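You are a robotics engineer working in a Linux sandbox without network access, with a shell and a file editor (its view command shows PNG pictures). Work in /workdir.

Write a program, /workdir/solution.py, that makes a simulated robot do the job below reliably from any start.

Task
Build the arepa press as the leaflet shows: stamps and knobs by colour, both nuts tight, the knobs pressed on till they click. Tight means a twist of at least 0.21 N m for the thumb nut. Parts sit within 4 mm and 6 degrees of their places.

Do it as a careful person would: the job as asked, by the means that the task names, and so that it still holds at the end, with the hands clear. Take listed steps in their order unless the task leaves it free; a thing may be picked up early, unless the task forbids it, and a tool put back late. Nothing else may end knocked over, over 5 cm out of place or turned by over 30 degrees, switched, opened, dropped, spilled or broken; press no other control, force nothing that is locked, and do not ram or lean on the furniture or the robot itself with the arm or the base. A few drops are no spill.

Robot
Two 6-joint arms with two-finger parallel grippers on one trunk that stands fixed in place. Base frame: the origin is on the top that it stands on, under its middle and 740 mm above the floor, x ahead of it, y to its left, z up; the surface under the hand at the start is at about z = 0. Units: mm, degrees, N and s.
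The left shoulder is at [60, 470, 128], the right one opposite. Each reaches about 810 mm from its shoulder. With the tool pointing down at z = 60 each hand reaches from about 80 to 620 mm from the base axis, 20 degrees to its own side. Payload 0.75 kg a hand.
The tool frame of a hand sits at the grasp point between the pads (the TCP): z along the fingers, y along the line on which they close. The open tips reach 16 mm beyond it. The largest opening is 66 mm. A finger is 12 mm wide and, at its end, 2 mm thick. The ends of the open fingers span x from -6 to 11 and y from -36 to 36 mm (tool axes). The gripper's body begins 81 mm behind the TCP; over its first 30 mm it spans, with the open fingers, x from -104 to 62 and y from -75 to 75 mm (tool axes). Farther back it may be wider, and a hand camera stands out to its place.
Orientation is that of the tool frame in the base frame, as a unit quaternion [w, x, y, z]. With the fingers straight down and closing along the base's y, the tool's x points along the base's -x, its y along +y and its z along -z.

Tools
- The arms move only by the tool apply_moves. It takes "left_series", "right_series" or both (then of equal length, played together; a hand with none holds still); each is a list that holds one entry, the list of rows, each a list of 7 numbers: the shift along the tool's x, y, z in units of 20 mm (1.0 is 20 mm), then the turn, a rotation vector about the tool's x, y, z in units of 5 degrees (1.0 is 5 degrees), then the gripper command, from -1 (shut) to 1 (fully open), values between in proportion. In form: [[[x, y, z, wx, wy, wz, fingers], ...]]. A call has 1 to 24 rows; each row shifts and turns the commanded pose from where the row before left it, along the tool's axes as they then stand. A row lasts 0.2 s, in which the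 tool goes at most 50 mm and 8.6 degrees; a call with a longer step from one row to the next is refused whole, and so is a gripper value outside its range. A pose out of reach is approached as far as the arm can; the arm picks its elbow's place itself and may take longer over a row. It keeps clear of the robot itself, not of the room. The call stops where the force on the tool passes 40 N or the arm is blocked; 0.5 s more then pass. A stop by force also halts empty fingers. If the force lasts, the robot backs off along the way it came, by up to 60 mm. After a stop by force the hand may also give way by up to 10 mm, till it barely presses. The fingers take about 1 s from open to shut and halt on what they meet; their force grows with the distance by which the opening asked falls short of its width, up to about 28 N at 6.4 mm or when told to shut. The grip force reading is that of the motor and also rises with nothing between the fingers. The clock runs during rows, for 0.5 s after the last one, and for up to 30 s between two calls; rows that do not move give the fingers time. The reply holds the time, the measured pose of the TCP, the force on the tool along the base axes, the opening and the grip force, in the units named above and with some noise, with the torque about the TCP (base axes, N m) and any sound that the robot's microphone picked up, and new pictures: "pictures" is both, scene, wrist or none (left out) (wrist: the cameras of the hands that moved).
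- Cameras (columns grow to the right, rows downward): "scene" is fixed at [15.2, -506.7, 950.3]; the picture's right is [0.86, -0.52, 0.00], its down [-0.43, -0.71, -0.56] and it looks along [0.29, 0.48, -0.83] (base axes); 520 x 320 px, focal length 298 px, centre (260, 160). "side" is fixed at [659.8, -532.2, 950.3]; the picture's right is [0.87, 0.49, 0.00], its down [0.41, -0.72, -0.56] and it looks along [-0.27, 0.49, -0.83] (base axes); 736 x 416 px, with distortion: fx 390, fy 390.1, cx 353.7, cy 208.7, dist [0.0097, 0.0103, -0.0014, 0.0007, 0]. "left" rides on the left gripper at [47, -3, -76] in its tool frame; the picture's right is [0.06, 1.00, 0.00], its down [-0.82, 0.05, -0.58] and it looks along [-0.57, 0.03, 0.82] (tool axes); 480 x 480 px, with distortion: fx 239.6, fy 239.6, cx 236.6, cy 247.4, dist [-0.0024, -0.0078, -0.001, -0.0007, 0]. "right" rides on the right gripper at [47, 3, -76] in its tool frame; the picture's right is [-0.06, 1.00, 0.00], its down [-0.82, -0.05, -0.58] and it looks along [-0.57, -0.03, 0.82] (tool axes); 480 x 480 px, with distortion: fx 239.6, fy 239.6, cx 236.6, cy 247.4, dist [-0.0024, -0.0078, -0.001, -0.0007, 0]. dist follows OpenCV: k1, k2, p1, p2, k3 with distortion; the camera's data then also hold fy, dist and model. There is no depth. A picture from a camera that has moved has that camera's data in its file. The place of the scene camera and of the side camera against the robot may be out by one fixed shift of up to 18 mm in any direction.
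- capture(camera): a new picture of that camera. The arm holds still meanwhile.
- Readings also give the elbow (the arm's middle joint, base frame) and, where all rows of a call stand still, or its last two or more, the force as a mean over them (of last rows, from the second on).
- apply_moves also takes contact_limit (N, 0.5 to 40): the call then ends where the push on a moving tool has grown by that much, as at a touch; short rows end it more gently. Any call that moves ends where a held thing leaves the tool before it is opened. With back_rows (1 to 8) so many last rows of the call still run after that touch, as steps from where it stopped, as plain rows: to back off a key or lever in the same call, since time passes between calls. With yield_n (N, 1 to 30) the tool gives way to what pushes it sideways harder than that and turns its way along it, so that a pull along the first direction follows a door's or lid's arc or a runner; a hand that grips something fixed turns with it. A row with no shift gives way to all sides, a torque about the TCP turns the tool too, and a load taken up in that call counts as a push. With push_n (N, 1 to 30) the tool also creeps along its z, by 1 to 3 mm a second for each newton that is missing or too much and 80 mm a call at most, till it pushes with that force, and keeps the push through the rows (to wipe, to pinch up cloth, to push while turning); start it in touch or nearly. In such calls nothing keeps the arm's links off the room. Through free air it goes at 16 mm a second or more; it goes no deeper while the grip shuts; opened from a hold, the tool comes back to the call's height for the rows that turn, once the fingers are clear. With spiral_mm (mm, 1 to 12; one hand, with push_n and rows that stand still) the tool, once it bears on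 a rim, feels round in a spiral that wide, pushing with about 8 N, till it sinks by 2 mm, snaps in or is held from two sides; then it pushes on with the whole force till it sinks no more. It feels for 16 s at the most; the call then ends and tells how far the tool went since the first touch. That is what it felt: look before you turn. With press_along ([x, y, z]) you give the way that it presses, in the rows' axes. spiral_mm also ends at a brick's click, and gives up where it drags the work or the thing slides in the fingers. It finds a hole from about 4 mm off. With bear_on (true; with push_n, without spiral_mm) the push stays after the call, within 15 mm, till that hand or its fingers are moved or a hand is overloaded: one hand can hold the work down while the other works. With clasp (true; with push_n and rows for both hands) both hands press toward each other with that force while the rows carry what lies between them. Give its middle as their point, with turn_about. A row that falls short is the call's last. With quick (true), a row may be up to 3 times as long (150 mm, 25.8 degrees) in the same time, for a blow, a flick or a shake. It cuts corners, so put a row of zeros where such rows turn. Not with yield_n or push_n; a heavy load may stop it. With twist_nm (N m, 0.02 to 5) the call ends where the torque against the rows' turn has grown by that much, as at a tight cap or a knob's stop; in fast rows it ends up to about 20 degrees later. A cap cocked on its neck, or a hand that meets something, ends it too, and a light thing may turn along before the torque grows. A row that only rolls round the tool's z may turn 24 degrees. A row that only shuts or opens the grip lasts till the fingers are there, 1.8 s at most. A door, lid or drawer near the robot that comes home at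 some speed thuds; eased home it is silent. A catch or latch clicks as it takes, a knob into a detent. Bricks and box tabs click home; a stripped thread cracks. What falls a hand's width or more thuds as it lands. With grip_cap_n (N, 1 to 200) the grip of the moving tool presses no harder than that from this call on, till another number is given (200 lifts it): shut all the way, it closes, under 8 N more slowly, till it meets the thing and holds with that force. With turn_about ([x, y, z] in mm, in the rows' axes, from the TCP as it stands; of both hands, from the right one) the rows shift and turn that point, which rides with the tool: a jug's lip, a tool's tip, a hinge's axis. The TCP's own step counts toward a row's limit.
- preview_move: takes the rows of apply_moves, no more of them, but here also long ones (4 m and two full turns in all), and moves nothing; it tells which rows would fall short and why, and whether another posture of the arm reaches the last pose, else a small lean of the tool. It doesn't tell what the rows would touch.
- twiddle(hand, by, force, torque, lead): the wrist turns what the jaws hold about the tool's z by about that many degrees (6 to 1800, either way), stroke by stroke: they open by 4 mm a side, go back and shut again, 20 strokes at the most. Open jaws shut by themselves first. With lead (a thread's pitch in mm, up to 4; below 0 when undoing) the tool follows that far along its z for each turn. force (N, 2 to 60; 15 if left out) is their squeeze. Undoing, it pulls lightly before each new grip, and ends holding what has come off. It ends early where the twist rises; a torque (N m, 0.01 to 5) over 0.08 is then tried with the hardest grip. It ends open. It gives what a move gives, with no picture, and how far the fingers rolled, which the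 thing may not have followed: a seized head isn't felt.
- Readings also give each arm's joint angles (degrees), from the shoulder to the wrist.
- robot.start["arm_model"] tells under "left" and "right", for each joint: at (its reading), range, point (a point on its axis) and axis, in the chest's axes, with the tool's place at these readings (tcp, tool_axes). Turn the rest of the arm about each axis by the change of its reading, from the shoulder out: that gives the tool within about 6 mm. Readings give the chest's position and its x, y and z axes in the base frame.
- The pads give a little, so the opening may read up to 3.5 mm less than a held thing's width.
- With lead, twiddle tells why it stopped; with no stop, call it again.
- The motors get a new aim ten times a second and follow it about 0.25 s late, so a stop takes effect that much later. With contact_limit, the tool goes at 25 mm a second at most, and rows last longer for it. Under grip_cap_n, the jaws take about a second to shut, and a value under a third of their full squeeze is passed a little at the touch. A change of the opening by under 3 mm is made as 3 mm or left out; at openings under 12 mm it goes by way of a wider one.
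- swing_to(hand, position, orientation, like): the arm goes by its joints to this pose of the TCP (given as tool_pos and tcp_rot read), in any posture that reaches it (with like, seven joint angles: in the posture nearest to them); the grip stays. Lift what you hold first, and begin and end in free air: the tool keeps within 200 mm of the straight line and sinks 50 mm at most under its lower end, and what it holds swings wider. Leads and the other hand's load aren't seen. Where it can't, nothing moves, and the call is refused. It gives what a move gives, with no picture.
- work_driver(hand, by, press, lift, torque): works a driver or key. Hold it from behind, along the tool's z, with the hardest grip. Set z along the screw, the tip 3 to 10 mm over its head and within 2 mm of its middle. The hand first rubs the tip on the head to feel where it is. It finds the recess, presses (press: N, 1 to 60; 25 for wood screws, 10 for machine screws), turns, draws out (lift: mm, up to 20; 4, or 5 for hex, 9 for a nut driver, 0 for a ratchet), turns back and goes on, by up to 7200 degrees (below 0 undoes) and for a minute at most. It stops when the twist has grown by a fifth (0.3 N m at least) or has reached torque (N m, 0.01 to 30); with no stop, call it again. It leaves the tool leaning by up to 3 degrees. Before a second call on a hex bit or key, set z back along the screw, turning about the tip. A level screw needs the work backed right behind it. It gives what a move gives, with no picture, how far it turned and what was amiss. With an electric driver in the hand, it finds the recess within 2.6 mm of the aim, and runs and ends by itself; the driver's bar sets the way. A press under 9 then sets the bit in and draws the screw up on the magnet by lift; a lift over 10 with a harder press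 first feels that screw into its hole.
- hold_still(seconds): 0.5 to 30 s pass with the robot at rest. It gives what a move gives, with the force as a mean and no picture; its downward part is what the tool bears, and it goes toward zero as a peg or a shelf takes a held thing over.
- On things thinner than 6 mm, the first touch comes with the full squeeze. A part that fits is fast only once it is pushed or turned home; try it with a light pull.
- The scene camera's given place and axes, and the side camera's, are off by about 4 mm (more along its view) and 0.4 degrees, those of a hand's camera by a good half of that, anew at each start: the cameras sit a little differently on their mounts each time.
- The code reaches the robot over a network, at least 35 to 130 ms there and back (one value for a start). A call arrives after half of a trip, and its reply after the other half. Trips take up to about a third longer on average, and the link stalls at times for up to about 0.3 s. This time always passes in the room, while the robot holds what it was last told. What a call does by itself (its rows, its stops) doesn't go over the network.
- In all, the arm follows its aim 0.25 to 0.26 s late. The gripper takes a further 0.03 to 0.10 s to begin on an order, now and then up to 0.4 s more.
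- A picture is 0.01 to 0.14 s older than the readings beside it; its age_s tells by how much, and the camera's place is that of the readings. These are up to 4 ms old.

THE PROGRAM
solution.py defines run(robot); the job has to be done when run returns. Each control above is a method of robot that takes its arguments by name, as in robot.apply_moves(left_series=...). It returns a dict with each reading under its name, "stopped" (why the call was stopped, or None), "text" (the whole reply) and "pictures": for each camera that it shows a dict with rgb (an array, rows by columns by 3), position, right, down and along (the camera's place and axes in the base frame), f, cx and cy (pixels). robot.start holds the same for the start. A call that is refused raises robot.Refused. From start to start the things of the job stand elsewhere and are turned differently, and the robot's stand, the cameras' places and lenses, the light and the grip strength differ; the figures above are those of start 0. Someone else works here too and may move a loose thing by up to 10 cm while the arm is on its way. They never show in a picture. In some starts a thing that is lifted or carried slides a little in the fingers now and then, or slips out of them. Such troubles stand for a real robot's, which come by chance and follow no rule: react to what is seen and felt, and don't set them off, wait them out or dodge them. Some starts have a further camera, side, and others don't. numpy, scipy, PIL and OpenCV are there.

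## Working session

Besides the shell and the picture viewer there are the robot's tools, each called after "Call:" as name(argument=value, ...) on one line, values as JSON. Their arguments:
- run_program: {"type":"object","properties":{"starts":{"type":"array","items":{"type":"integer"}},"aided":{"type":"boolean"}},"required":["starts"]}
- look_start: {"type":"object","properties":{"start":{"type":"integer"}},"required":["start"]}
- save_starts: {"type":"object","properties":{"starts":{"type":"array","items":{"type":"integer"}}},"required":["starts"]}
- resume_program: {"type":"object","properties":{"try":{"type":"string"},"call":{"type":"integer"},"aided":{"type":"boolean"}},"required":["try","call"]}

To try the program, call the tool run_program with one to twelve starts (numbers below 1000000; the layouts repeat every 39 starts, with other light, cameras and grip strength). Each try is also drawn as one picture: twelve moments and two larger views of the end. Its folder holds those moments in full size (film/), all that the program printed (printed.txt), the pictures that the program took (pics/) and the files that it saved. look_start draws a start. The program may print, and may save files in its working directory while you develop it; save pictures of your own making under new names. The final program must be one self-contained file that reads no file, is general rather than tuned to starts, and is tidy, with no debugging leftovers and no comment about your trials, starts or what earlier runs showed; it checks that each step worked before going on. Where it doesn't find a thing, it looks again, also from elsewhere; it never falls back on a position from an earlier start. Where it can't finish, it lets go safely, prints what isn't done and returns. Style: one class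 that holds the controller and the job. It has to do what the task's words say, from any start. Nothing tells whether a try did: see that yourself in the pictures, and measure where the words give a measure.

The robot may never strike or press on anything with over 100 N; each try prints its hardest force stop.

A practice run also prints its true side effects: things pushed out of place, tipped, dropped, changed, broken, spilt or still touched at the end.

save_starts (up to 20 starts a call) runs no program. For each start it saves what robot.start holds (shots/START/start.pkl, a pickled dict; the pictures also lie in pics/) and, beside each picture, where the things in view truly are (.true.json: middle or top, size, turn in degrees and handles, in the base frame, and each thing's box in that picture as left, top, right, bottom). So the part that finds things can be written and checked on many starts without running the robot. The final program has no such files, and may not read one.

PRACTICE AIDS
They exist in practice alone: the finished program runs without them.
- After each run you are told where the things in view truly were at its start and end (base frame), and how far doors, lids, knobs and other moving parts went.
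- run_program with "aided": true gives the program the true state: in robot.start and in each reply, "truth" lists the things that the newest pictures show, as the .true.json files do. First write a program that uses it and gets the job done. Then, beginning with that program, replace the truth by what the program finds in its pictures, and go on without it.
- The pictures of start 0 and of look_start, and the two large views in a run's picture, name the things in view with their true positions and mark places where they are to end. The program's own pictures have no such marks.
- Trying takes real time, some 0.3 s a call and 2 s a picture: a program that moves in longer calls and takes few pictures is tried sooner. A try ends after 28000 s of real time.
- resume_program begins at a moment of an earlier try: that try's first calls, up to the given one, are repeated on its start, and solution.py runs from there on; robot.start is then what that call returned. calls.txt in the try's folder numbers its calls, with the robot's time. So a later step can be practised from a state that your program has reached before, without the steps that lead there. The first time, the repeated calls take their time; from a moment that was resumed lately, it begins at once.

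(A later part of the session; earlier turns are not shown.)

```bash
cd /workdir && wc -l src/*.py && cat mk ed.py && cat src/f_job.py | head -520
```

```text
   181 src/a_geom.py
   223 src/b_view.py
   464 src/c_shapes.py
   205 src/d_plan.py
   316 src/e_move.py
   568 src/f_job.py
    48 src/z_dev.py
  2005 total
#!/bin/bash
cd /workdir; cat src/[a-f]_*.py src/z_dev.py > solution.py; printf '%s\n' "$@" >> solution.py; python -m py_compile solution.py
def sub(fn, old, new, cnt=1):
    fn='/workdir/src/'+fn; s=open(fn).read(); assert s.count(old)>=1,(fn,old[:60]); assert cnt==0 or s.count(old)==cnt,(fn,old[:60],s.count(old)); open(fn,'w').write(s.replace(old,new))
def between(fn, start, end, new):
    fn='/workdir/src/'+fn; s=open(fn).read(); i=s.index(start); j=s.index(end,i) if end else len(s); open(fn,'w').write(s[:i]+new+s[j:])
    # ------------------------------------------------------------ choosing grips

    def place_of(self, kind, slot):
        return self.bed @ pose((slot, 0, HANDLING[kind].seat))

    def grips(self, part, where, ways, rise=15.0, floor=0.0, to_come=()):
        """Of the given (hand, lean) pairs, those that can take or leave the part there, each with its (cost, yaw)."""
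        room = self.room(part, floor, to_come)
        options = {(hand, lean): best_grip(self.arms[hand], room, part.kind, where, lean, rise, self.failed_grips) for hand, lean in ways}
        return {way: option for way, option in options.items() if option}

    @staticmethod
    def pair(takes, leaves, where, final=False):
        plans = [SimpleNamespace(cost=takes[way][0] + leaves[way][0], hand=way[0], lean=way[1], take_yaw=takes[way][1],
                                 leave_yaw=leaves[way][1], where=where, final=final) for way in takes if way in leaves]
        return cheapest(plans)

    def plan(self, part, slot, only_aside=False):
        """How to carry a part toward its place: straight there, or aside to a spot from which that goes better. None if there is no way."""
        manner, place = HANDLING[part.kind], self.place_of(part.kind, slot)
        leaves = self.grips(part, place, itertools.product(HANDS, LEANS), manner.entry - manner.seat + manner.hover[1], max(manner.seat, PLATE_Z))
        if part.kind == "nut":
            slants = {hand: 180 - tilt_deg(screwing_pose(self.arms[hand], place[:3, 3], 0.0)) for hand, _ in leaves}
            leaves = {way: (cost + slants[way[0]] / 2, yaw) for way, (cost, yaw) in leaves.items() if slants[way[0]] < 12.5}
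        if not leaves:
            raise RuntimeError(f"the place of the {part.kind} is out of reach")
        taker = min(leaves, key=leaves.get)[0]
        if has_fallen(part):
            return self.plan_turning(part, taker)
        takes = self.grips(part, part.pose, itertools.product(HANDS, LEANS + FAR_LEANS), floor=part.pose[2, 3] * (part.kind != "bridge"))
        best = None if only_aside else self.pair(takes, leaves, place, True)
        if takes and (best is None or best.cost > RELAY_COST):
            for spot in map(pose, self.relay_spots(part, min(takes, key=takes.get)[0], taker)):
                at_spot = self.grips(part, spot, {**takes, **leaves})
                first, second = self.pair(takes, at_spot, spot), self.pair(at_spot, leaves, place)
                if first and second:
                    first.cost += second.cost + RELAY_COST
                    best = cheapest([best, first])
        return best

    def plan_turning(self, part, taker):
        """How to stand a fallen part up; or else to lay it on its side, or to move it as it lies, so that the next stage goes."""
        tilts = (0, max(90, FALLEN_TILTS[part.kind][0]), 180)
        best = None
        for stage, tilt in enumerate(tilts):
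            for plan in self.turnings(part, part.pose, tilt, taker)[:5]:
                if stage:
                    then = self.turnings(part, settled(part.kind, plan.where), tilts[stage - 1], taker)
                    plan.cost = max(plan.cost, then[0].cost if then else np.inf) + stage
                best = cheapest([best, plan if plan.cost < np.inf else None])
                if best and best.cost < 22:
                    return best
        return best

    def turnings(self, part, start, tilt, taker):
        """The ways to leave a part, taken from the start pose, at this tilt on a bare spot; the cheapest first."""
        takes, plans = self.grips(part, start, itertools.product(HANDS, TURNING_LEANS)), []
        for hand in {way[0] for way in takes}:
            for spot in self.relay_spots(part, hand, taker, tilt, 130.0, 7):
                for turn in (-110, 110) if tilt % 180 else (0,):
                    where = resting(part.kind, spot, radians(azimuth_deg(self.arms[hand], spot) + turn), tilt)
                    plans.append(self.pair(takes, self.grips(part, where, [way for way in takes if way[0] == hand]), where))
        return sorted(filter(None, plans), key=lambda plan: plan.cost)

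    def relay_spots(self, part, giver, taker, tilt=0, elbow_room=60.0, count=4):
        """A few bare spots, well apart, that both hands reach easily and that have room for the part at this tilt."""
        if part.kind == "bridge":
            return []
        spots = level_grid(110, 620, -440, 450, 0.0, 14.0).reshape(-1, 3)
        radius = norm(carry(resting(part.kind, np.zeros(3), 0.0, tilt), np.vstack(BODIES[part.kind]))[:, :2], axis=1).max()
        gaps, bare = clearance(self.room(part), spots), KDTree(self.clutter[:, :2]).query(spots[:, :2])[0] + 10
        far = np.max([norm(spots[:, :2] - self.arms[hand].shoulder[:2], axis=1) for hand in (giver, taker)], axis=0)
        costs = np.maximum(far, 470) + 1.5 * np.maximum(radius + elbow_room - gaps, 0)
        chosen = []
        for index in np.argsort(costs):
            if len(chosen) < count and min(gaps[index], bare[index]) > radius + 20:
                chosen += [spots[index]] * all(norm(spots[index] - other) > 70 for other in chosen)
        return chosen

    # ------------------------------------------------------------ measuring parts

    def local_bed(self, view):
        """The bed's pose as it lies in this view, which takes out what is left of the arm's error here; or None.

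        If the bed has moved, the map is brought up to date."""
        clear = altered(view)
        for part in self.parts:
            if part is self.held or not self.on_open_bench(part.pose[:3, 3]):
                where = view.tool @ part.in_hand if part is self.held else part.pose
                for body in BODIES[part.kind]:
                    cover(clear.free, view, carry(where, body), 5)
        bed = fit_bed(clear, self.bed, spread_of(2.5, 0.4), 7, 32)
        self.note("bed", clear.bed_fit.count, clear.bed_fit.support, step_between(self.bed, clear.bed_fit.pose, view.tool[:3, 3]) * [1, 1, 1, 57, 57, 57])
        if bed is None:
            bed = find_moved_bed(clear, self.bed)
        if bed is not None and norm((carry(bed, LABEL_ROW) - carry(self.bed, LABEL_ROW))[:, :2], axis=1).max() > 3.5:
            self.note("BED MOVED", bed[:3, 3] - self.bed[:3, 3], degrees(heading(bed) - heading(self.bed)))
            for part in self.parts:
                if part.slot is not None:
                    part.pose = levelled(bed) @ inv(self.bed) @ part.pose
            self.bed = levelled(bed)
        return bed

    def refind_bed(self, hand):
        if all(self.local_bed(view) is None for view in self.bed_views(hand, self.bed)):
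            raise RuntimeError("the bed was not found")

    def measure_hold(self, part, view):
        """Measures where the held part sits in the fingers; it can slide on the pads and pivot between them."""
        bare, model = altered(view, camera=view.mount), part_model(part.kind, part.colour, "held")
        for wide in (1, 2.2):
            ways = [(0, 6 * wide, 19), (2, 8 * wide, 17), (4, 10 * wide, 21), (1, 1, 3)]
            spread = spread_of((3 * wide, 0.7, 3 * wide), (0.7, 2 * wide, 0.4))
            fit = fit_pose([bare], part.in_hand, model, spread, (2.5, 2, 1.5), PINCH, scan_pose([bare], part.in_hand, model, ways, PINCH))
            self.note("hold", fit.count, fit.support, step_between(part.in_hand, fit.pose, PINCH) * [1, 1, 1, 57, 57, 57])
            if fit.support > 0.5:
                part.in_hand = fit.pose
                return

    def measure_fitted(self, part, views):
        """Fits a part that lies on the bed, near its pose on the map, in views that are first anchored on the bed."""
        beds = [self.local_bed(view) for view in views]
        views = [view if bed is None else altered(view, camera=self.bed @ inv(bed) @ view.camera) for view, bed in zip(views, beds)]
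        model, pivot = part_model(part.kind, part.colour, "fitted"), part.pose[:3, 3]
        ways = [(0, 3, 7), (1, 3, 7), (2, 4, 7), (3, 8, 7), (4, 8, 7)] if part.kind == "ring" else [(0, 4, 9), (1, 4, 9), (2, 10, 21)]
        found = scan_pose(views, raised(part.pose, 2), model, ways, pivot)
        return fit_pose(views, part.pose, model, spread_of(4, 4 if part.kind == "ring" else 1), (2.5, 2, 1.5), pivot, found)

    def refind(self, part, view):
        """Updates a part that is to be taken from a view; False if the view doesn't show it near its last place."""
        if self.is_at_place(part):
            fit = self.measure_fitted(part, [view])
        elif part.kind == "bridge":
            fit = fit_bridge([view], part.pose, spread_of((5, 5, 1.5), 1))
        elif tilt_deg(part.pose) > 5 or part.pose[2, 3] > 6:
            model, middle = part_model(part.kind, part.colour, "fallen"), carry(part.pose, np.vstack(BODIES[part.kind])).mean(0)
            found = scan_pose([view], part.pose, model, [(0, 7, 11), (1, 7, 11), (5, 12, 9)], middle)
            fit = fit_pose([view], part.pose, model, spread_of((6, 6, 1.2), (0.3, 0.3, 10)), (4, 3, 2), middle, found)
        else:
            fit = sight_part(view, part.kind, part.colour, part.pose[:3, 3] * (1, 1, 0), (6, 6, 1.2))
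            fit.support = fit.quality
        self.note("refind", fit.pose[:3, 3] - part.pose[:3, 3], fit.count, fit.support)
        if fit.support > 0.55:
            part.pose = fit.pose
        return fit.support > 0.55

    def is_at_place(self, part):
        return part.aim is not None and norm((part.pose - self.place_of(part.kind, part.aim))[:2, 3]) < 15

    # ------------------------------------------------------------ searching

    def nearest_hand(self, spot):
        return min(HANDS, key=lambda hand: norm(spot - self.arms[hand].shoulder))

    def unmapped(self, view):
        """The view with the parts on the map, the bed's labels and the leaflet covered."""
        clear = altered(view)
        things = [carry(part.pose, body) for part in self.parts for body in BODIES[part.kind]]
        things += [carry(self.bed, points) for _, points, _ in BED_EDGES[:4]]
        things += [] if self.leaflet is None else [carry(self.leaflet, LEAFLET_EDGES[-1][1])]
        for points in things:
            cover(clear.free, view, points, 4)
        return clear

    def inspect(self, kind, colour, spot):
        """Looks at a spot from close by and from three sides; maps the part if it lies there, whichever way up."""
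        hand, views = self.nearest_hand(spot), []
        for height, (turn, lean) in itertools.product((140.0, 200.0), ((0, 0), (50, 30), (-50, 30), (25, 25), (-25, 25))):
            view = self.look_at(hand, spot, turn_deg=turn, height=height, least_lean=lean) if len(views) < 3 else None
            views += [self.unmapped(view)] if view else []
        fit = fit_stray(views, kind, colour, spot)
        self.note("inspect", kind, colour, spot, len(views), *([fit.count, fit.support, fit.pose[:3, 3], tilt_deg(fit.pose)] if fit else []))
        self.parts += [new_part(kind, colour, fit.pose)] if fit else []

    def search_views(self, last):
        """Yields more and more views: round the spot where a part was last seen, if any, and then of the whole bench."""
        views = []
        for shift in () if last is None else ((0, 0), (-130, 0), (130, 0), (-40, 170), (-40, -170)):
            spot = last * (1, 1, 0) + (*shift, 0)
            view = self.look_at(self.nearest_hand(spot), spot, height=260.0)
            if view:
                views.append(self.unmapped(view))
                yield views
        for hand in sorted(HANDS, key=lambda hand: hand != self.busy_hand):
            views += map(self.unmapped, self.tour(hand) + list(self.bed_views(hand, self.bed)))
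            yield views

    def search(self, kind, colour, missed=None):
        """Looks for one more part of this kind; if given, it is the one missed at its place on the map."""
        self.parts = [part for part in self.parts if part is not missed]
        self.fingers.update({hand: 1.0 for hand in HANDS})
        number, tried = len(self.stock(kind, colour)) + 1, []
        for views in self.search_views(missed and missed.pose[:3, 3]):
            if kind == "ring" or (kind == "bridge" and len(views) > 3):
                self.take_stock(views, [(kind, colour, number)])
            spots = [] if kind == "bridge" else [spot for spot in stray_spots(views, kind, colour) if in_work_area(self.bed, spot)]
            for spot in [spot for spot in spots if all(norm(spot - other) > 30 for other in tried)][:4]:
                if len(self.stock(kind, colour)) < number:
                    tried.append(spot)
                    self.inspect(kind, colour, spot)
            if len(self.stock(kind, colour)) == number:
                return

    # ------------------------------------------------------------ taking and leaving

    def take(self, part, plan):
        """Looks at the part from above and from close by, and lifts it. False if it isn't there or isn't held."""
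        hand, arm, manner = plan.hand, self.arms[plan.hand], HANDLING[part.kind]
        self.fingers[hand] = manner.opening / 33 - 1
        view = None if self.is_at_place(part) else self.look_at(hand, carry(part.pose, UP * 15))
        found = view is None or self.refind(part, view)
        if found:
            self.travel(hand, readings_for(arm, backed_off(grip_pose(part.kind, part.pose, plan.take_yaw, plan.lean))))
            found = self.refind(part, self.see(hand))
        if not found:
            self.search(part.kind, part.colour, part)
            return False
        grip = grip_pose(part.kind, part.pose, plan.take_yaw, plan.lean)
        if self.close_in(hand, grip, manner.pinch):
            self.set_fingers(hand, 0)
        self.note("gripped", self.opening(hand), self.reply[hand + "_gripper_force"])
        if not self.holds(hand, part):
            self.failed_grips.append(grip)
            self.let_go(hand, manner.opening)
            if not self.is_at_place(part):
                self.search(part.kind, part.colour, part)
            return False
        self.held, part.in_hand = part, pinched(part.kind, inv(self.tool(hand)) @ part.pose)
        self.glide(hand, raised(self.tool(hand), 22))
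        return True

    def let_go(self, hand, opening, distance=62.0):
        """Takes the pressure off, opens the fingers and draws them back."""
< truncated lines 249-255 >
... plan.hand, self.arms[plan.hand]

        def tool_at(height):
            return raised(plan.where, height) @ pose(R=rot_z(radians(plan.leave_yaw))) @ inv(part.in_hand)

        self.travel(hand, readings_for(arm, tool_at(20)))
        self.measure_hold(part, self.see(hand))
        self.glide(hand, tool_at(-5), pace=6.0)
        part.pose = pose((*carry(self.tool(hand), part.in_hand[:3, 3])[:2], plan.where[2, 3]), plan.where[:3, :3])
        if has_fallen(part):
            part.pose = settled(part.kind, part.pose)
        self.let_go(hand, HANDLING[part.kind].opening)

    # ------------------------------------------------------------ fitting parts

    def push(self, hand, force, rows=2, **options):
        """Presses straight down with this force. A stop at the least further touch then takes the push off again."""
        arm, tool = self.arms[hand], self.tool(hand)
        here, below = (forward(arm, readings_for(arm, raised(tool, height))) for height in (0, -5))
        down = here[:3, :3].T @ (below[:3, 3] - here[:3, 3])
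        down /= norm(down)
        self.play(hand, [np.zeros(6)] * rows, push_n=force, press_along=list(map(float, down)), **options)
        if "now the measured one" not in self.reply["text"]:
            self.play(hand, [np.r_[down, 0, 0, 0]] * 8, contact_limit=0.5)

    def wiggle(self, hand, tool, radius):
        """Circles about a pose, so that a part that has caught on an edge slips home."""
        turns = np.linspace(0, 2 * pi, 11)
        poses = [pose((radius * cos(a), radius * sin(a), 0)) @ tool for a in turns] + [tool]
        self.drive(hand, [a for a in (readings_for(self.arms[hand], T) for T in poses) if a is not None])

    def insert(self, part, plan, slot):
        """Brings the held part over its place and into it, feeling for the way in where it meets a rim."""
        hand, manner = plan.hand, HANDLING[part.kind]

        def tool_at(bed, height, aside=0.0):
            return bed @ pose((slot, aside, height), rot_z(radians(plan.leave_yaw))) @ inv(part.in_hand)

        def foot(bed):
            return carry(inv(bed) @ self.tool(hand), part.in_hand[:3, 3]) - (slot, 0, 0)

        lowered = bed_checked = False
        for _ in range(5):
            hover = tool_at(self.bed, manner.entry + manner.hover[1], manner.hover[0])
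            if lowered:
                self.glide(hand, raised(self.tool(hand), manner.entry + 15 - foot(self.bed)[2]), pace=15.0)
                self.glide(hand, hover)
            else:
                self.travel(hand, readings_for(self.arms[hand], hover))
            view = self.see(hand)
            bed = self.local_bed(view)
            if bed is None and not bed_checked:
                self.refind_bed(hand)
                lowered, bed_checked = False, True
                continue
            bed = self.bed if bed is None else bed
            lowered = norm(foot(bed)[:2] - (0, manner.hover[0])) < 15
            if not lowered:
                continue
            self.measure_hold(part, view)
            self.show(view, part, bed, slot)
            self.line_up(hand, tool_at(bed, manner.entry), 5.0, part.in_hand[:3, 3], 0.7)
            self.note("lined", foot(bed))
            self.sink(hand, 16)
            self.note("sunk", foot(bed), self.reply[hand + "_contact_force"])
            if foot(bed)[2] > manner.entry - 4:
                self.push(hand, 9, spiral_mm=4)
                self.note("spiral", foot(bed), self.reply[hand + "_contact_force"])
            if foot(bed)[2] > manner.entry - (5 if part.kind in ("nut", "knob") else 2) or norm(foot(bed)[:2]) > 5.5:
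                continue
            if part.kind in ("nut", "knob"):
                return
            for _ in range(4):
                before = foot(bed)[2]
                self.glide(hand, tool_at(bed, max(manner.seat - 4, before - 45)), pace=7.0)
                self.note("down", foot(bed), self.reply[hand + "_contact_force"])
                if part.kind == "ring" or foot(bed)[2] > max(manner.seat + 3, before - 35):
                    self.wiggle(hand, tool_at(bed, max(manner.seat - 6, foot(bed)[2] - 10)), 3.0)
                    self.note("wiggled", foot(bed), self.reply[hand + "_contact_force"])
                if foot(bed)[2] < manner.seat + 3:
                    return
        raise RuntimeError(f"the {part.kind} would not go in")

    def measure_nut(self, nut, views):
        """Updates where a nut sits on its post; False if it isn't seen there. Its height shows only in views from two sides."""
        model, doubt = part_model("nut", None, "fitted"), 3.0 if len(views) > 1 else 0.5
        found = scan_pose(views, nut.pose, model, [(0, 6, 17), (1, 6, 17), (2, 2 * doubt, 9)], nut.pose[:3, 3])
        fit = fit_pose(views, nut.pose, model, spread_of((4, 4, doubt), 0.3), (2.5, 2, 1.5), start=found)
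        self.note("nut", fit.count, fit.support, carry(inv(self.bed), fit.pose[:3, 3]))
        if fit.count < 40 or fit.support < (0.25 if len(views) > 1 else 0.4):
            return False
        nut.pose = pose(fit.pose[:3, 3])
        return True

    def stroke(self, hand, nut, way):
        """Grips the nut afresh and turns it, on (way 1) or off (-1), as far as the wrist goes. True if it ends tight."""
        arm = self.arms[hand]
        end = way * (min(arm.high[5], -arm.low[5]) - radians(9))
        self.roll(hand, -end)
        if not self.measure_nut(nut, [self.see(hand)]):
            raise RuntimeError("the nut was lost from sight")
        grip = screwing_pose(arm, nut.pose[:3, 3], -end)
        mark = carry(grip, ROLL_PINCH)
        miss = carry(self.tool(hand), ROLL_PINCH) - mark
        self.note("stroke miss", miss)
        if norm(miss[:2]) > 1.3 or abs(miss[2]) > 2.0:
            self.glide(hand, raised(self.tool(hand), 17 - miss[2]))
            self.line_up(hand, grip, 17.0, ROLL_PINCH, 0.9)
            for _ in range(3):
                gap = carry(self.tool(hand), ROLL_PINCH)[2] - mark[2]
                if gap > 3:
                    self.sink(hand, gap - 0.5)
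            self.note("stroke lined", carry(self.tool(hand), ROLL_PINCH) - mark)
        self.set_fingers(hand, 0)
        tight, start = False, self.joints(hand)[5]
        feed = THREAD_PITCH * (nut.pose[2, 3] > HANDLING["nut"].seat + THREAD_LENGTH - THREAD_PITCH)
        for goal in (0.0, end):
            if tight or not self.holds(hand, nut):
                break
            if way < 0:
                self.roll(hand, goal, 12.0, -THREAD_PITCH / 2)
            elif self.roll(hand, goal, 9.0, feed, twist_nm=0.25) or self.twist(hand) > 0.15:
                tight = self.tighten(hand, nut, end + radians(3))
        nut.pose = raised(nut.pose, (start - self.joints(hand)[5]) / (2 * pi) * THREAD_PITCH)
        self.note("stroke", degrees(self.joints(hand)[5] - start), self.opening(hand), tight)
        if not self.holds(hand, nut):
            self.glide(hand, raised(self.tool(hand), 20))
        self.set_fingers(hand, SCREWING_OPENING)
        return tight

    def twist(self, hand):
        return -self.tool(hand)[:3, 2] @ self.reply[hand + "_wrist_torque"]

    def tighten(self, hand, nut, end):
        """Turns on in small steps till the twist has read tight twice running; False if the nut turns freely."""
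        twists = [0.0]
        while min(twists[-2:]) < TIGHT_READING:
            if len(twists) > 14 or self.aim[hand][5] > end or not self.holds(hand, nut):
                return False
            self.roll(hand, self.aim[hand][5] + radians(3))
            twists.append(self.twist(hand))
            self.note("twist", twists[-1], degrees(self.joints(hand)[5]))
        return True

    def hover_over_nut(self, hand, nut):
        """Brings the open fingers over a post and looks for its nut from several sides; False if it isn't seen."""
        arm, self.fingers[hand] = self.arms[hand], SCREWING_OPENING / 33 - 1
        nut.pose = raised(self.place_of("nut", nut.slot), np.clip(nut.pose[2, 3] - HANDLING["nut"].seat, 0, THREAD_LENGTH))
        for roll, height in ((self.joints(hand)[5], 18), (0.0, 40), (2.0, 40), (-2.0, 40)):
            above = backed_off(screwing_pose(arm, nut.pose[:3, 3], self.joints(hand)[5]), height)
            if norm((above - self.tool(hand))[:2, 3]) > 25:
                self.travel(hand, readings_for(arm, raised(above, 20)))
            self.glide(hand, above)
            self.roll(hand, roll)
            if self.measure_nut(nut, [self.see(hand)]):
                return True
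        return False

    def screw_on(self, hand, nut):
        """Runs a nut that has been put on its post down the thread, till it is tight on the bridge. None if it isn't seen there."""
        seat = HANDLING["nut"].seat
        if not self.hover_over_nut(hand, nut):
            return None
        for _ in range(24):
            if self.stroke(hand, nut, 1):
                views = [self.see(hand)]
                self.roll(hand, self.aim[hand][5] - np.sign(self.aim[hand][5]) * radians(150))
                if self.measure_nut(nut, views + [self.see(hand)]) and nut.pose[2, 3] < seat + 3.5:
                    self.glide(hand, backed_off(self.tool(hand)))
                    return True
                while seat + 3.5 < nut.pose[2, 3] < seat + THREAD_LENGTH + 1:
                    self.stroke(hand, nut, -1)
                    nut.pose = raised(nut.pose, 0.1)
        raise RuntimeError("the nut would not screw on")

    def press_on(self, hand):
        """Presses the held knob home, harder each time, till it is heard to click."""
        for force in (18, 25, 30, 30):
            if not self.snapped:
                self.push(hand, force, 8)
                self.note("pressed", self.tool(hand)[2, 3], self.reply[hand + "_contact_force"])
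        if not self.snapped:
            raise RuntimeError("the knob would not click")

    def is_home(self, hand, part):
        """Checks by eye, in doubt from a second side too, that the part sits in its place. None if it isn't seen there at all."""
        views = [self.see(hand)]
        for second_look in (False, True):
            part.pose = self.place_of(part.kind, part.slot)
            fit = self.measure_fitted(part, views)
            off = carry(inv(part.pose), fit.pose[:3, 3])
            self.note("home", fit.count, fit.support, off, tilt_deg(fit.pose))
            self.show(views[-1], part, self.bed, part.slot, fit.pose)
            aside, above = (3.2, 0.2 + 0.6 * second_look) if part.kind == "ring" else (5.0, 3.5 + 1.5 * second_look)
            if fit.support > 0.45 and norm(off[:2]) < aside and off[2] < above:
                return True
            if not second_look:
                height = max(125.0, part.pose[2, 3] + 100)
                view = self.look_at(hand, part.pose[:3, 3], turn_deg=35.0 * SIDE[hand], height=height, least_lean=30)
                views += [view] if view else []
        part.pose = fit.pose
        return False if fit.support > 0.4 else None

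    def loose(self, kind, colour, slot):
        """The loose parts of a kind; the one that suits this place best comes first."""
        def order(part):
            return part.aim != slot, abs(carry(inv(self.bed), part.pose[:3, 3])[0] - 4 * slot)

        return sorted([part for part in self.stock(kind, colour) if part.slot is None], key=order)

    def bring(self, kind, colour, slot):
        """Moves a part of this kind one stage on. Returns the part once it has been left in its place."""
        parts = self.loose(kind, colour, slot)
        for part in parts:
            plan = self.plan(part, slot)
            if plan:
                break
        else:
            self.search(kind, colour, parts[0] if parts else None)
            return None
        part.aim = slot
        self.note("PLAN", kind, colour, slot, part.pose[:3, 3], round(tilt_deg(part.pose)), plan.hand, plan.lean, round(plan.cost, 1), plan.final)
        if not self.take(part, plan):
            return None
        if not plan.final:
            self.set_down(part, plan)
            return None
        self.snapped = False
        self.insert(part, plan, slot)
        if kind == "knob":
            self.press_on(plan.hand)
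        part.slot, part.hand = slot, plan.hand
        part.pose = raised(self.place_of(kind, slot), THREAD_LENGTH * (kind == "nut"))
        self.let_go(plan.hand, HANDLING[kind].opening, 15.0 if kind == "nut" else 62.0)
        return part

    def finish(self, part):
        """Tightens a nut, or checks another part. If that fails, the part counts as loose again."""
        check = self.screw_on if part.kind == "nut" else self.is_home
        done = check(part.hand, part)
        if done is None:
            self.refind_bed(part.hand)
            done = check(part.hand, part)
        if not done:
            part.slot = None
        if done is None:
            self.search(part.kind, part.colour, part)
        return done

    # ------------------------------------------------------------ the job

    def fit_part(self, kind, colour, slot):
        """One go at a step of the leaflet; True once it is done."""
        placed = [part for part in self.stock(kind, colour) if part.slot == slot]
        part = placed[0] if placed else self.bring(kind, colour, slot)
        return part is not None and self.finish(part)

    def bring_into_open(self, kind, colour, slot):
        """Sets aside a part for this step that the press would hem in by then; True if there is none."""
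        press = [new_part(*step[:2], self.place_of(step[0], step[2])) for step in STEPS[:STEPS.index((kind, colour, slot))]]
        for part in self.loose(kind, colour, slot):
            now, then = (min(self.grips(part, part.pose, itertools.product(HANDS, LEANS + FAR_LEANS), to_come=to_come).values(),
                             default=[np.inf])[0] for to_come in ((), press))
            plan = self.plan(part, slot, only_aside=True) if then > now + HEMMED_COST else None
            if plan:
                self.note("ASIDE", kind, colour, part.pose[:3, 3], now, then, plan.hand, plan.lean, plan.where[:3, 3])
                if self.take(part, plan):
                    self.set_down(part, plan)
                return False
        return True

    def free_hand(self):
        """After a mishap: puts down what the busy hand still holds, and opens it."""
        hand, part = self.busy_hand, self.held
        if part:
            lean = degrees(atan2(part.in_hand[2, 0], -part.in_hand[2, 2]))
            places = [part.pose] * bool(self.on_open_bench(part.pose[:3, 3])) + [pose(spot) for spot in self.relay_spots(part, hand, hand)]
            for where in places:
                for _, yaw in self.grips(part, where, [(hand, lean)]).values():
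                    return self.set_down(part, SimpleNamespace(hand=hand, where=where, leave_yaw=yaw))
            raise RuntimeError(f"no place was found to put the {part.kind} down")
```

```bash
cd /workdir && sed -n 245,258p src/f_job.py; sed -n 520,570p src/f_job.py; cat src/z_dev.py
```

```text
        self.travel(hand, readings_for(arm, tool_at(20)))
        self.measure_hold(part, self.see(hand))
        self.glide(hand, tool_at(-5), pace=6.0)
        part.pose = pose((*carry(self.tool(hand), part.in_hand[:3, 3])[:2], plan.where[2, 3]), plan.where[:3, :3])
        if has_fallen(part):
            part.pose = settled(part.kind, part.pose)
        self.let_go(hand, HANDLING[part.kind].opening)

    # ------------------------------------------------------------ fitting parts

    def push(self, hand, force, rows=2, **options):
        """Presses straight down with this force. A stop at the least further touch then takes the push off again."""
        arm, tool = self.arms[hand], self.tool(hand)
        here, below = (forward(arm, readings_for(arm, raised(tool, height))) for height in (0, -5))
            raise RuntimeError(f"no place was found to put the {part.kind} down")
        if hand and self.fingers[hand] == -1:
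            self.let_go(hand, self.opening(hand) + 14, 20.0)

    def persist(self, task, *step):
        """Repeats a task till it says that it is done, clearing up after each mishap; False if it never is."""
        for _ in range(ROUNDS):
            try:
                self.free_hand()
                if self.lost:
                    part, self.lost = self.lost, None
                    self.search(part.kind, part.colour, part)
                if task(*step):
                    return True
            except (RuntimeError, self.robot.Refused) as trouble:
                print("Trouble:", trouble)
                self.note("TROUBLE", trouble)
        return False

    def withdraw(self):
        if self.busy_hand:
            self.park(self.busy_hand)
        return True

    def do_step(self, index):
        if index == len(POCKET_X):
            for step in STEPS[index + 1:]:
                self.persist(self.bring_into_open, *step)
        return self.persist(self.fit_part, *STEPS[index])

    def build(self):
        """Does the steps in their order and parks the hands; returns the steps that are not done."""
        done = 0
        if self.persist(self.survey):
            while done < len(STEPS) and self.do_step(done):
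                done += 1
        self.persist(self.withdraw)
        return STEPS[done:]


ROUNDS = 10  # stages of carrying and fresh tries that one part may take
HEMMED_COST = 5.0
SCREWING_OPENING = 44.0
RELAY_COST = 4.0
THREAD_PITCH, THREAD_LENGTH = 1.25, 7.5
TIGHT_READING = 0.38  # N m: the 0.21 asked for, the wrist's own friction, and a margin
STEPS = ([("ring", None, x) for x in POCKET_X] + [("stamp", colour, x) for colour, x in zip(COLOURS, POCKET_X)]
         + [("sleeve", None, x) for x in POST_X] + [("bridge", None, 0.0)] + [("nut", None, x) for x in POST_X]
         + [("knob", colour, x) for colour, x in zip(COLOURS, POCKET_X)])

import pickle, os, sys, traceback, time, copy
np.set_printoptions(suppress=True,precision=1,linewidth=250)
class Proxy:
    def __init__(s,r): s.r=r; s.start=r.start; s.Refused=r.Refused; s.log=[]; s.n=0; s.truth={}
    def __getattr__(s,k):
        def f(**a):
            o=getattr(s.r,k)(**a); s.n+=1
            s.log.append((k,a,{x:y for x,y in o.items() if x!='pictures'}))
            if o.get('truth'): s.truth=o['truth']
            extra=[l[:200] for l in o['text'].split('\n') if l and not l.startswith(('left_','right_','chest','time','left joints','right joints','picture','truth','stops so far','hardest press')) and '.png' not in l]
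            if extra: print('   !!',s.n,k,*extra,file=NOTES,flush=True)
            return o
        return f
class Dev(PressBuilder):
    def note(s,*a): print('  ',s.robot.n,*[round(float(x),2) if isinstance(x,(float,np.floating)) else x for x in a],file=NOTES,flush=True)
    def show(s,view,part,bed,slot,T=None):
        if T is None: T=view.tool@part.in_hand if part is s.held else part.pose
        B=[t for t in s.robot.truth if 'bed' in t['name']]
        if B:
            B=pose(B[0]['centre'],rot_z(radians(B[0]['yaw'])))@pose((0,2,-52)); c=carry(inv(bed)@T,(0,0,BODIES[part.kind][-1][:,2].max()/2))
            for t in s.robot.truth:
                p=carry(inv(B),t['centre'])
                if part.kind in t['name'] and norm((p-c)[:2])<30: s.note('    est',c-(slot,0,0),'true',p-(slot,0,0),'tilt',t['tilt'],round(t['yaw']-degrees(heading(B))) if part.kind=='bridge' else '')
    def see(s,hand):
        v=super().see(hand); v.n=s.robot.n
        META.append(dict(n=v.n,tag=sys._getframe(1).f_code.co_name,hand=hand,joints=v.joints,tool=v.tool,mount=v.mount,opening=v.opening,bed=s.bed,truth=s.robot.truth,step=STEP,
             parts=copy.deepcopy(s.parts),held=[i for i,p in enumerate(s.parts) if p is s.held])); return v
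    def save(s,i):
        d={k:v for k,v in vars(s).items() if k not in('robot','reply')}; d['step']=i; d['n']=s.robot.n
        pickle.dump(d,open(f'state{i:02d}.pkl','wb')); s.note('STATE',i,'t',s.reply['time_s'],'real',round(time.time()-T0))
def run(robot):
    global NOTES,META,STEP,T0; NOTES=open('notes.txt','w'); META=[]; STEP=-1; T0=time.time(); P=Proxy(robot)
    try:
        if RESUME:
            d=pickle.load(open(RESUME,'rb')); b=Dev.__new__(Dev); b.robot=P; b.reply=robot.start; first=d.pop('step'); P.n=d.pop('n'); b.snapped=False; b.failed_grips=[]; b.lost=None; b.tours={h:1 for h in HANDS}; vars(b).update(d)
            for p in b.parts: p.aim=getattr(p,'aim',None)
        else:
            b=Dev(P); b.persist(b.survey); first=0
            b.note('found',len(b.parts),b.leaflet is not None,np.abs(b.arms['left'].misses).mean())
        for STEP in range(first,LAST):
            b.save(STEP)
            if STEP not in SKIP and not b.do_step(STEP): raise RuntimeError('not fitted')
        b.save(LAST); AFTER(b); print('all steps done')
    except Exception: traceback.print_exc(file=NOTES); print('failed in step',STEP,repr(sys.exc_info()[1])); NOTES.flush()
    pickle.dump((robot.start,P.log),open('log.pkl','wb')); pickle.dump(META,open('meta.pkl','wb'))
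RESUME=None; LAST=17; SKIP=()
def AFTER(b): b.park(b.busy_hand)
```

```bash
cd /workdir && cat src/e_move.py
```

```text
# ---------------------------------------------------------------- the controller and the job

HANDS = ("right", "left")
SIDE = {"left": 1, "right": -1}
FRICTION_LAG = np.radians([0.08, 0.70, 0.33, 0.28, 0.27, 0.15])  # how far each joint stops short of its aim
SHOULDER = np.eye(6)[1]

# Poses of the left tool as (x, y, z, yaw, lean); the right hand mirrors them.
PARKED, WELL_CLEAR = (290, 470, 270, -10, 0), (330, 230, 270, -40, 0)
TOUR = [(300, 500, 270, 0, 0), (440, 510, 250, 0, 10), (540, 400, 235, 0, 25), (460, 300, 250, 0, 10), (330, 280, 280, 0, 0),
        (170, 320, 290, 0, -5), (70, 215, 280, -70, -5), (160, 100, 260, -30, 0), (290, 70, 240, 10, 15)]
TOUR_SHIFTS = [(0, 0, 0), (20, 45, 25), (-25, -30, -25)]  # x, y and yaw
BED_AHEAD = pose((400, 0, 0), rot_z(-pi / 2))  # where to look for the bed if the tour has not shown it
# Views for the left hand as (x and y on the bed, turn, height, least lean).
BED_VIEWS = [(-20, -15, 50, 215, 10), (-20, -15, -35, 235, 0), (-60, -15, 10, 200, 25), (-100, 130, 30, 215, 10), (30, 150, 30, 230, 20)]


class PressBuilder:
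    """Moves the two arms, keeps a map of the bench, and builds the press."""

    def __init__(self, robot):
        self.robot, self.reply = robot, robot.start
        chest = np.round(robot.start["chest position"])
        self.arms = {hand: make_arm(robot.start["arm_model"][hand], chest) for hand in HANDS}
        self.aim = {hand: self.joints(hand) for hand in HANDS}
        self.aim_doubt = {hand: 2.0 for hand in HANDS}
        self.lag = {hand: np.zeros(6) for hand in HANDS}
        self.fingers = {hand: 1.0 for hand in HANDS}
        self.camera_shift = {hand: np.eye(4) for hand in HANDS}
        self.bed = self.leaflet = self.clutter = self.busy_hand = self.held = self.lost = None
        self.parts, self.failed_grips, self.snapped, self.tours = [], [], False, {hand: 0 for hand in HANDS}

    # ------------------------------------------------------------ moving

    def joints(self, hand):
        return read_joints(self.arms[hand], self.reply, hand)

    def tool(self, hand):
        return true_pose(self.arms[hand], self.joints(hand))

    def opening(self, hand):
        return self.reply[hand + "_opening"]

    def play(self, hand, steps, **options):
        """Sends steps of the commanded pose (tool axes); returns why the robot stopped early, or None."""
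        rows = [[*map(float, np.r_[step[:3] / 20, np.degrees(step[3:]) / 5]), self.fingers[hand]] for step in steps]
        for first in range(0, len(rows), 24):
            self.reply = self.robot.apply_moves(**{hand + "_series": [rows[first:first + 24]]}, **{"pictures": "none", **options})
            self.snapped |= any(sound in str(self.reply.get("heard")) for sound in ("snap", "click"))
            stopped = self.reply["stopped"] or ("out of reach" if "out of reach" in self.reply["text"] else None)
            if stopped or "push_n" in options:
                self.aim[hand], self.lag[hand] = self.joints(hand), np.zeros(6)
                self.aim_doubt[hand] = 0.1 if "now the measured one" in self.reply["text"] else 2.0
            if self.held and ("left the tool" in self.reply["text"] or self.opening(hand) < 4):
                self.held.pose = self.tool(hand) @ self.held.in_hand
                self.lost, self.held = self.held, None
                raise RuntimeError(f"the {self.lost.kind} slipped out of the fingers")
            if stopped:
                return stopped
        return None

    def holds(self, hand, part):
        return abs(self.opening(hand) - HANDLING[part.kind].width + 1) < 4

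    def drive(self, hand, path, pace=36.0, **options):
        """Takes the joints through these readings, aiming past each by what friction holds back."""
        at, steps = self.aim[hand] - self.lag[hand], []
        for goal in path:
            self.lag[hand] = np.where(abs(goal - at) > radians(0.04), np.sign(goal - at) * FRICTION_LAG, self.lag[hand])
            steps += self.steps_between(self.arms[hand], self.aim[hand], goal + self.lag[hand], pace)
            at, self.aim[hand] = goal, goal + self.lag[hand]
        return self.play(hand, steps + [np.zeros(6)], **options)

    def correct_aim(self, hand):
        """After a move through free air: the readings tell a little about where the commanded pose is."""
        gain = self.aim_doubt[hand] / (self.aim_doubt[hand] + 1)
        self.aim[hand] = self.aim[hand] + gain * (self.joints(hand) + self.lag[hand] - self.aim[hand])
        self.aim_doubt[hand] = gain + 0.04

    @staticmethod
    def steps_between(arm, start, end, pace):
        for count in itertools.count(1):
            poses = [forward(arm, start + (end - start) * i / count) for i in range(count + 1)]
            steps = [step_between(np.eye(4), inv(A) @ B, np.zeros(3)) for A, B in zip(poses, poses[1:])]
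            if all(norm(step[:3]) <= pace and norm(step[3:]) <= radians(7.5) for step in steps):
                return steps

    def glide(self, hand, tool, spacing=20.0, **options):
        """Moves the tool straight to a pose."""
        return self.drive(hand, straight(self.arms[hand], self.tool(hand), tool, spacing), **options)

    def room(self, without=None, floor=0.0, to_come=()):
        others = [part for part in (*self.parts, *to_come) if part is not without and part is not self.held]
        return make_room(self.bed, self.leaflet, others, floor)

    def travel(self, hand, goal):
        """Goes up, across and down to a posture. The other hand is parked first."""
        if goal is None:
            raise RuntimeError(f"a place is beyond the reach of the {hand} hand")
        if self.busy_hand not in (None, hand):
            self.park(self.busy_hand)
        self.busy_hand = hand
        arm, room, points = self.arms[hand], self.room(), hand_points(self.opening(hand))
        if self.held:
            points = np.vstack([points, carry(self.held.in_hand, part_points(self.held.kind))])
        up, down = climb(arm, self.joints(hand), points), climb(arm, goal, points)[::-1]

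        def cross(start, end):
            count = len(self.steps_between(arm, start, end, 32.0))
            return [climb(arm, start + (end - start) * i / count, points, room)[-1] for i in range(count + 1)]

        def gap(a):
            return clearance(room, carry(true_pose(arm, a), points)).min()

        across = cross(up[-1], down[0])
        if min(map(gap, across)) < min(15, gap(up[-1]) - 2, gap(down[0]) - 2):
            self.note("detour")
            detour = self.posture(hand, *WELL_CLEAR)
            across = cross(up[-1], detour) + cross(detour, down[0])
        stopped = self.drive(hand, up[2::2] + up[-1:] + across + down[:1] + down[2:-1:2] + [goal])
        if stopped:
            raise RuntimeError(f"the {hand} hand was stopped on its way: {stopped}")
        self.correct_aim(hand)

    def posture(self, hand, x, y, z, yaw, lean):
        return readings_for(self.arms[hand], pose((x, y * SIDE[hand], z), pointing_down(yaw * SIDE[hand], lean)))

    def park(self, hand):
        self.busy_hand = hand
        self.travel(hand, self.posture(hand, *PARKED))
        self.busy_hand = None

    def roll(self, hand, goal, pace_deg=23.0, advance=0.0, **options):
        """Turns the last joint alone to this angle, while the tool advances along its axis."""
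        arm, turn = self.arms[hand], goal - self.aim[hand][5]
        count = int(abs(turn) / radians(pace_deg)) + 1
        self.aim[hand] = np.r_[inverse(arm, forward(arm, self.aim[hand]) @ pose(UP * advance))[:5], goal]
        return self.play(hand, [np.array([0, 0, advance, 0, 0, turn]) / count] * count + [np.zeros(6)], **options)

    def set_fingers(self, hand, opening):
        self.fingers[hand] = float(np.clip(opening / 33 - 1, -1, 1))
        self.play(hand, [np.zeros(6)] * 2)

    def line_up(self, hand, tool, gap, point, tolerance):
        """Comes to rest about gap mm above a pose, such that the shoulder alone takes a point of the tool there.

        Friction forbids small moves, so each try backs all joints off and brings them in again the same way."""
        arm = self.arms[hand]
        there, below = readings_for(arm, tool), readings_for(arm, raised(tool, -5))
        if there is None or below is None:
            raise RuntimeError("the place is out of reach")
        goal = there - SHOULDER * gap / norm(tool[:2, 3] - arm.shoulder[:2])
        back = np.where(below + SHOULDER < there, 1.0, -1.0) * np.radians([0.7, 1.5, 0.9, 1.0, 1.2, 1.0])
        trim = -SHOULDER * radians(0.4)
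        for attempt in range(8):
            if self.drive(hand, [goal + trim + back * share for share in (1, 1, 0.7, 0.45, 0.25, 0.1, 0)]):
                raise RuntimeError(f"the {hand} hand met something while it was lined up")
            miss = carry(self.lowered(hand, point, carry(tool, point)[2])[1], point) - carry(tool, point)
            error = self.joints(hand) - goal
            self.note("line_up", miss, np.degrees(error))
            if norm(miss) < tolerance * (1 + 0.12 * attempt) and abs(error[1:]).max() < radians(0.6 + 0.1 * attempt):
                break
            trim = trim - error * (0.9 if attempt == 0 else 0.5)

    def close_in(self, hand, tool, point):
        """Brings the open fingers along their axis to a pose; False if they meet something on the way.

        Where a point of the tool ends off its mark, they draw back and come again, aiming past the miss."""
        aim = tool
        for distance, tolerance in ((22.0, 3.5), (0.0, 2.8)):
            for attempt in range(2):
                if attempt:
                    self.glide(hand, backed_off(aim, distance + 20))
                stopped = self.glide(hand, backed_off(aim, distance), 7.0)
                miss = carry(self.tool(hand), point) - carry(backed_off(tool, distance), point)
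                self.note("close_in", distance, attempt, miss @ tool[:3, :3])
                if stopped or (distance == 0 and norm(miss) > 8):
                    return False
                if norm(miss) < tolerance:
                    break
                aim = pose(-0.6 * miss) @ aim
        return True

    def sink(self, hand, depth, **options):
        """Lowers the tool by the shoulder alone, while friction holds the other joints."""
        lever = norm(self.tool(hand)[:2, 3] - self.arms[hand].shoulder[:2])
        start = self.aim[hand] - self.lag[hand]
        self.lag[hand] = self.lag[hand] * (0.3 + 0.7 * SHOULDER)
        steps = self.steps_between(self.arms[hand], self.aim[hand], start + self.lag[hand], 10.0)
        self.aim[hand] = start + self.lag[hand] + SHOULDER * depth / lever
        steps += self.steps_between(self.arms[hand], start + self.lag[hand], self.aim[hand], 3.0)
        return self.play(hand, steps + [np.zeros(6)], **options)

    def lowered(self, hand, point, height):
        """The posture and tool pose at which the shoulder alone has brought a point of the tool to this height."""
        arm, a = self.arms[hand], self.joints(hand)
        for _ in range(3):
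            at = carry(true_pose(arm, a), point)
            a = a + SHOULDER * (at[2] - height) / norm(at[:2] - arm.shoulder[:2])
        return a, true_pose(arm, a)

    # ------------------------------------------------------------ seeing

    def see(self, hand):
        self.play(hand, [np.zeros(6)], pictures="wrist")
        view = make_view(self.reply["pictures"][hand], read_pose(self.reply, hand))
        view.hand, view.joints, view.opening, view.fix = hand, self.joints(hand), self.opening(hand), None
        view.given_mount = view.mount
        self.situate(view)
        hide_fingers(view, view.tool, view.opening)
        return view

    def situate(self, view):
        view.mount = self.camera_shift[view.hand] @ view.given_mount
        view.tool = true_pose(self.arms[view.hand], view.joints)
        view.camera = view.tool @ view.mount

    def look_at(self, hand, target, **manner):
        """A view of a point from above, or None if this hand can't get one."""
        a = viewpoint(self.arms[hand], np.asarray(target, float), **manner)
        if a is None or clearance(self.room(), carry(true_pose(self.arms[hand], a), hand_points(66.0))).min() < 15:
            return None
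        self.travel(hand, a)
        return self.see(hand)

    def find_camera(self, hand, views):
        """Learns from the outline of the open fingers where the camera truly sits on the hand."""
        fits = []
        for view in views:
            bare = SimpleNamespace(**{**vars(view), "camera": view.given_mount, "free": np.ones_like(view.free)})
            fits.append(fit_pose([bare], np.eye(4), lambda *_: finger_edges(view.opening), spread_of(2.5, 0.01), (14, 9, 6, 4, 2)))
        best = sorted(fits, key=lambda fit: -fit.support)[:5]
        self.camera_shift[hand] = pose(-np.median([fit.pose[:3, 3] for fit in best], axis=0))
        for view in views:
            self.situate(view)

    def learn_from(self, views):
        """Calibrates the arms with the sights of the bed in these views, and with those that show once that is done."""
        for second_pass in (False, True):
            self.bed = calibrate(self.arms, [view.fix for view in views if view.fix])
            for view in views:
                self.situate(view)
                if not second_pass and not view.fix:
                    fit_bed(view, self.bed, spread_of(4, 1), 8)

    def tour(self, hand):
        """Views of this hand's half of the bench; each tour takes them from somewhat different places."""
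        views, self.fingers[hand] = [], 1.0
        dx, dy, turn = TOUR_SHIFTS[self.tours[hand] % len(TOUR_SHIFTS)]
        self.tours[hand] += 1
        for x, y, z, yaw, lean in TOUR:
            a = self.posture(hand, x + dx, y + dy, z, yaw + turn, lean)
            if a is not None:
                self.travel(hand, a)
                views.append(self.see(hand))
        return views

    def bed_views(self, hand, bed):
        """Yields views of the bed, and of what lies behind it, from several sides."""
        for x, y, turn, height, lean in BED_VIEWS:
            target = carry(bed, (x * SIDE[hand], y, 0)) * (1, 1, 0)
            view = self.look_at(hand, target, turn_deg=turn * SIDE[hand], height=height, least_lean=lean)
            if view:
                yield view

    def survey(self):
        """Looks over the whole bench with both hands, calibrates them on the bed, and maps what stands there."""
        all_views = []
        self.park("left")
        for hand in HANDS:
            for _ in TOUR_SHIFTS:
                views = self.tour(hand)
                self.find_camera(hand, views)
                beds = [BED_AHEAD if self.bed is None else self.bed] + [bed for bed in map(find_bed, views) if bed is not None]
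                for view in self.bed_views(hand, beds[-1]):
                    find_bed(view)
                    views.append(view)
                if sum(view.fix is not None for view in views) >= 2:
                    break
            else:
                raise RuntimeError("the bed was not found")
            all_views += views
            self.learn_from(all_views)
        self.leaflet, clutter = find_leaflet(all_views, self.bed), find_clutter(all_views)
        self.take_stock(all_views, KIT)
        self.clutter = clutter[clearance(make_room(None, None, [part for part in self.parts if part.kind != "bridge"]), clutter) > 30]
        return True

    def on_open_bench(self, points):
        """Which of these points lie clear of the bed, the leaflet and the robot."""
        on_bed = carry(inv(self.bed), points)
        free = in_work_area(self.bed, points) & ((abs(on_bed[..., 0]) > 188) | (abs(on_bed[..., 1] + 2) > 60))
        if self.leaflet is not None:
            on_leaflet = carry(inv(self.leaflet), points)
            free &= (abs(on_leaflet[..., 0]) > LEAFLET_HALF_WIDTH) | (on_leaflet[..., 1] < -5)
        return free

    def take_stock(self, views, wanted):
        """Maps the upright parts that these views show, as far as those wanted (kind, colour, number) are still missing."""
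        for kind, colour, number in wanted:
            if kind == "bridge":
                fit = find_bridge(views, self.on_open_bench)
                self.parts += [new_part(kind, colour, fit.pose)] if fit else []
                continue
            for score, spot in find_round_parts(views, kind, colour, self.is_vacant):
                if score > LEAST_SCORE[kind] and len(self.stock(kind, colour)) < number and self.is_vacant(spot):
                    self.parts.append(new_part(kind, colour, pose(spot)))

    def stock(self, kind, colour=None):
        return [part for part in self.parts if (part.kind, part.colour) == (kind, colour)]

    def is_vacant(self, spot):
        """Whether a part not yet on the map could stand at this spot."""
        return bool(self.on_open_bench(spot)) and clearance(self.room(), spot[None])[0] > 6
```

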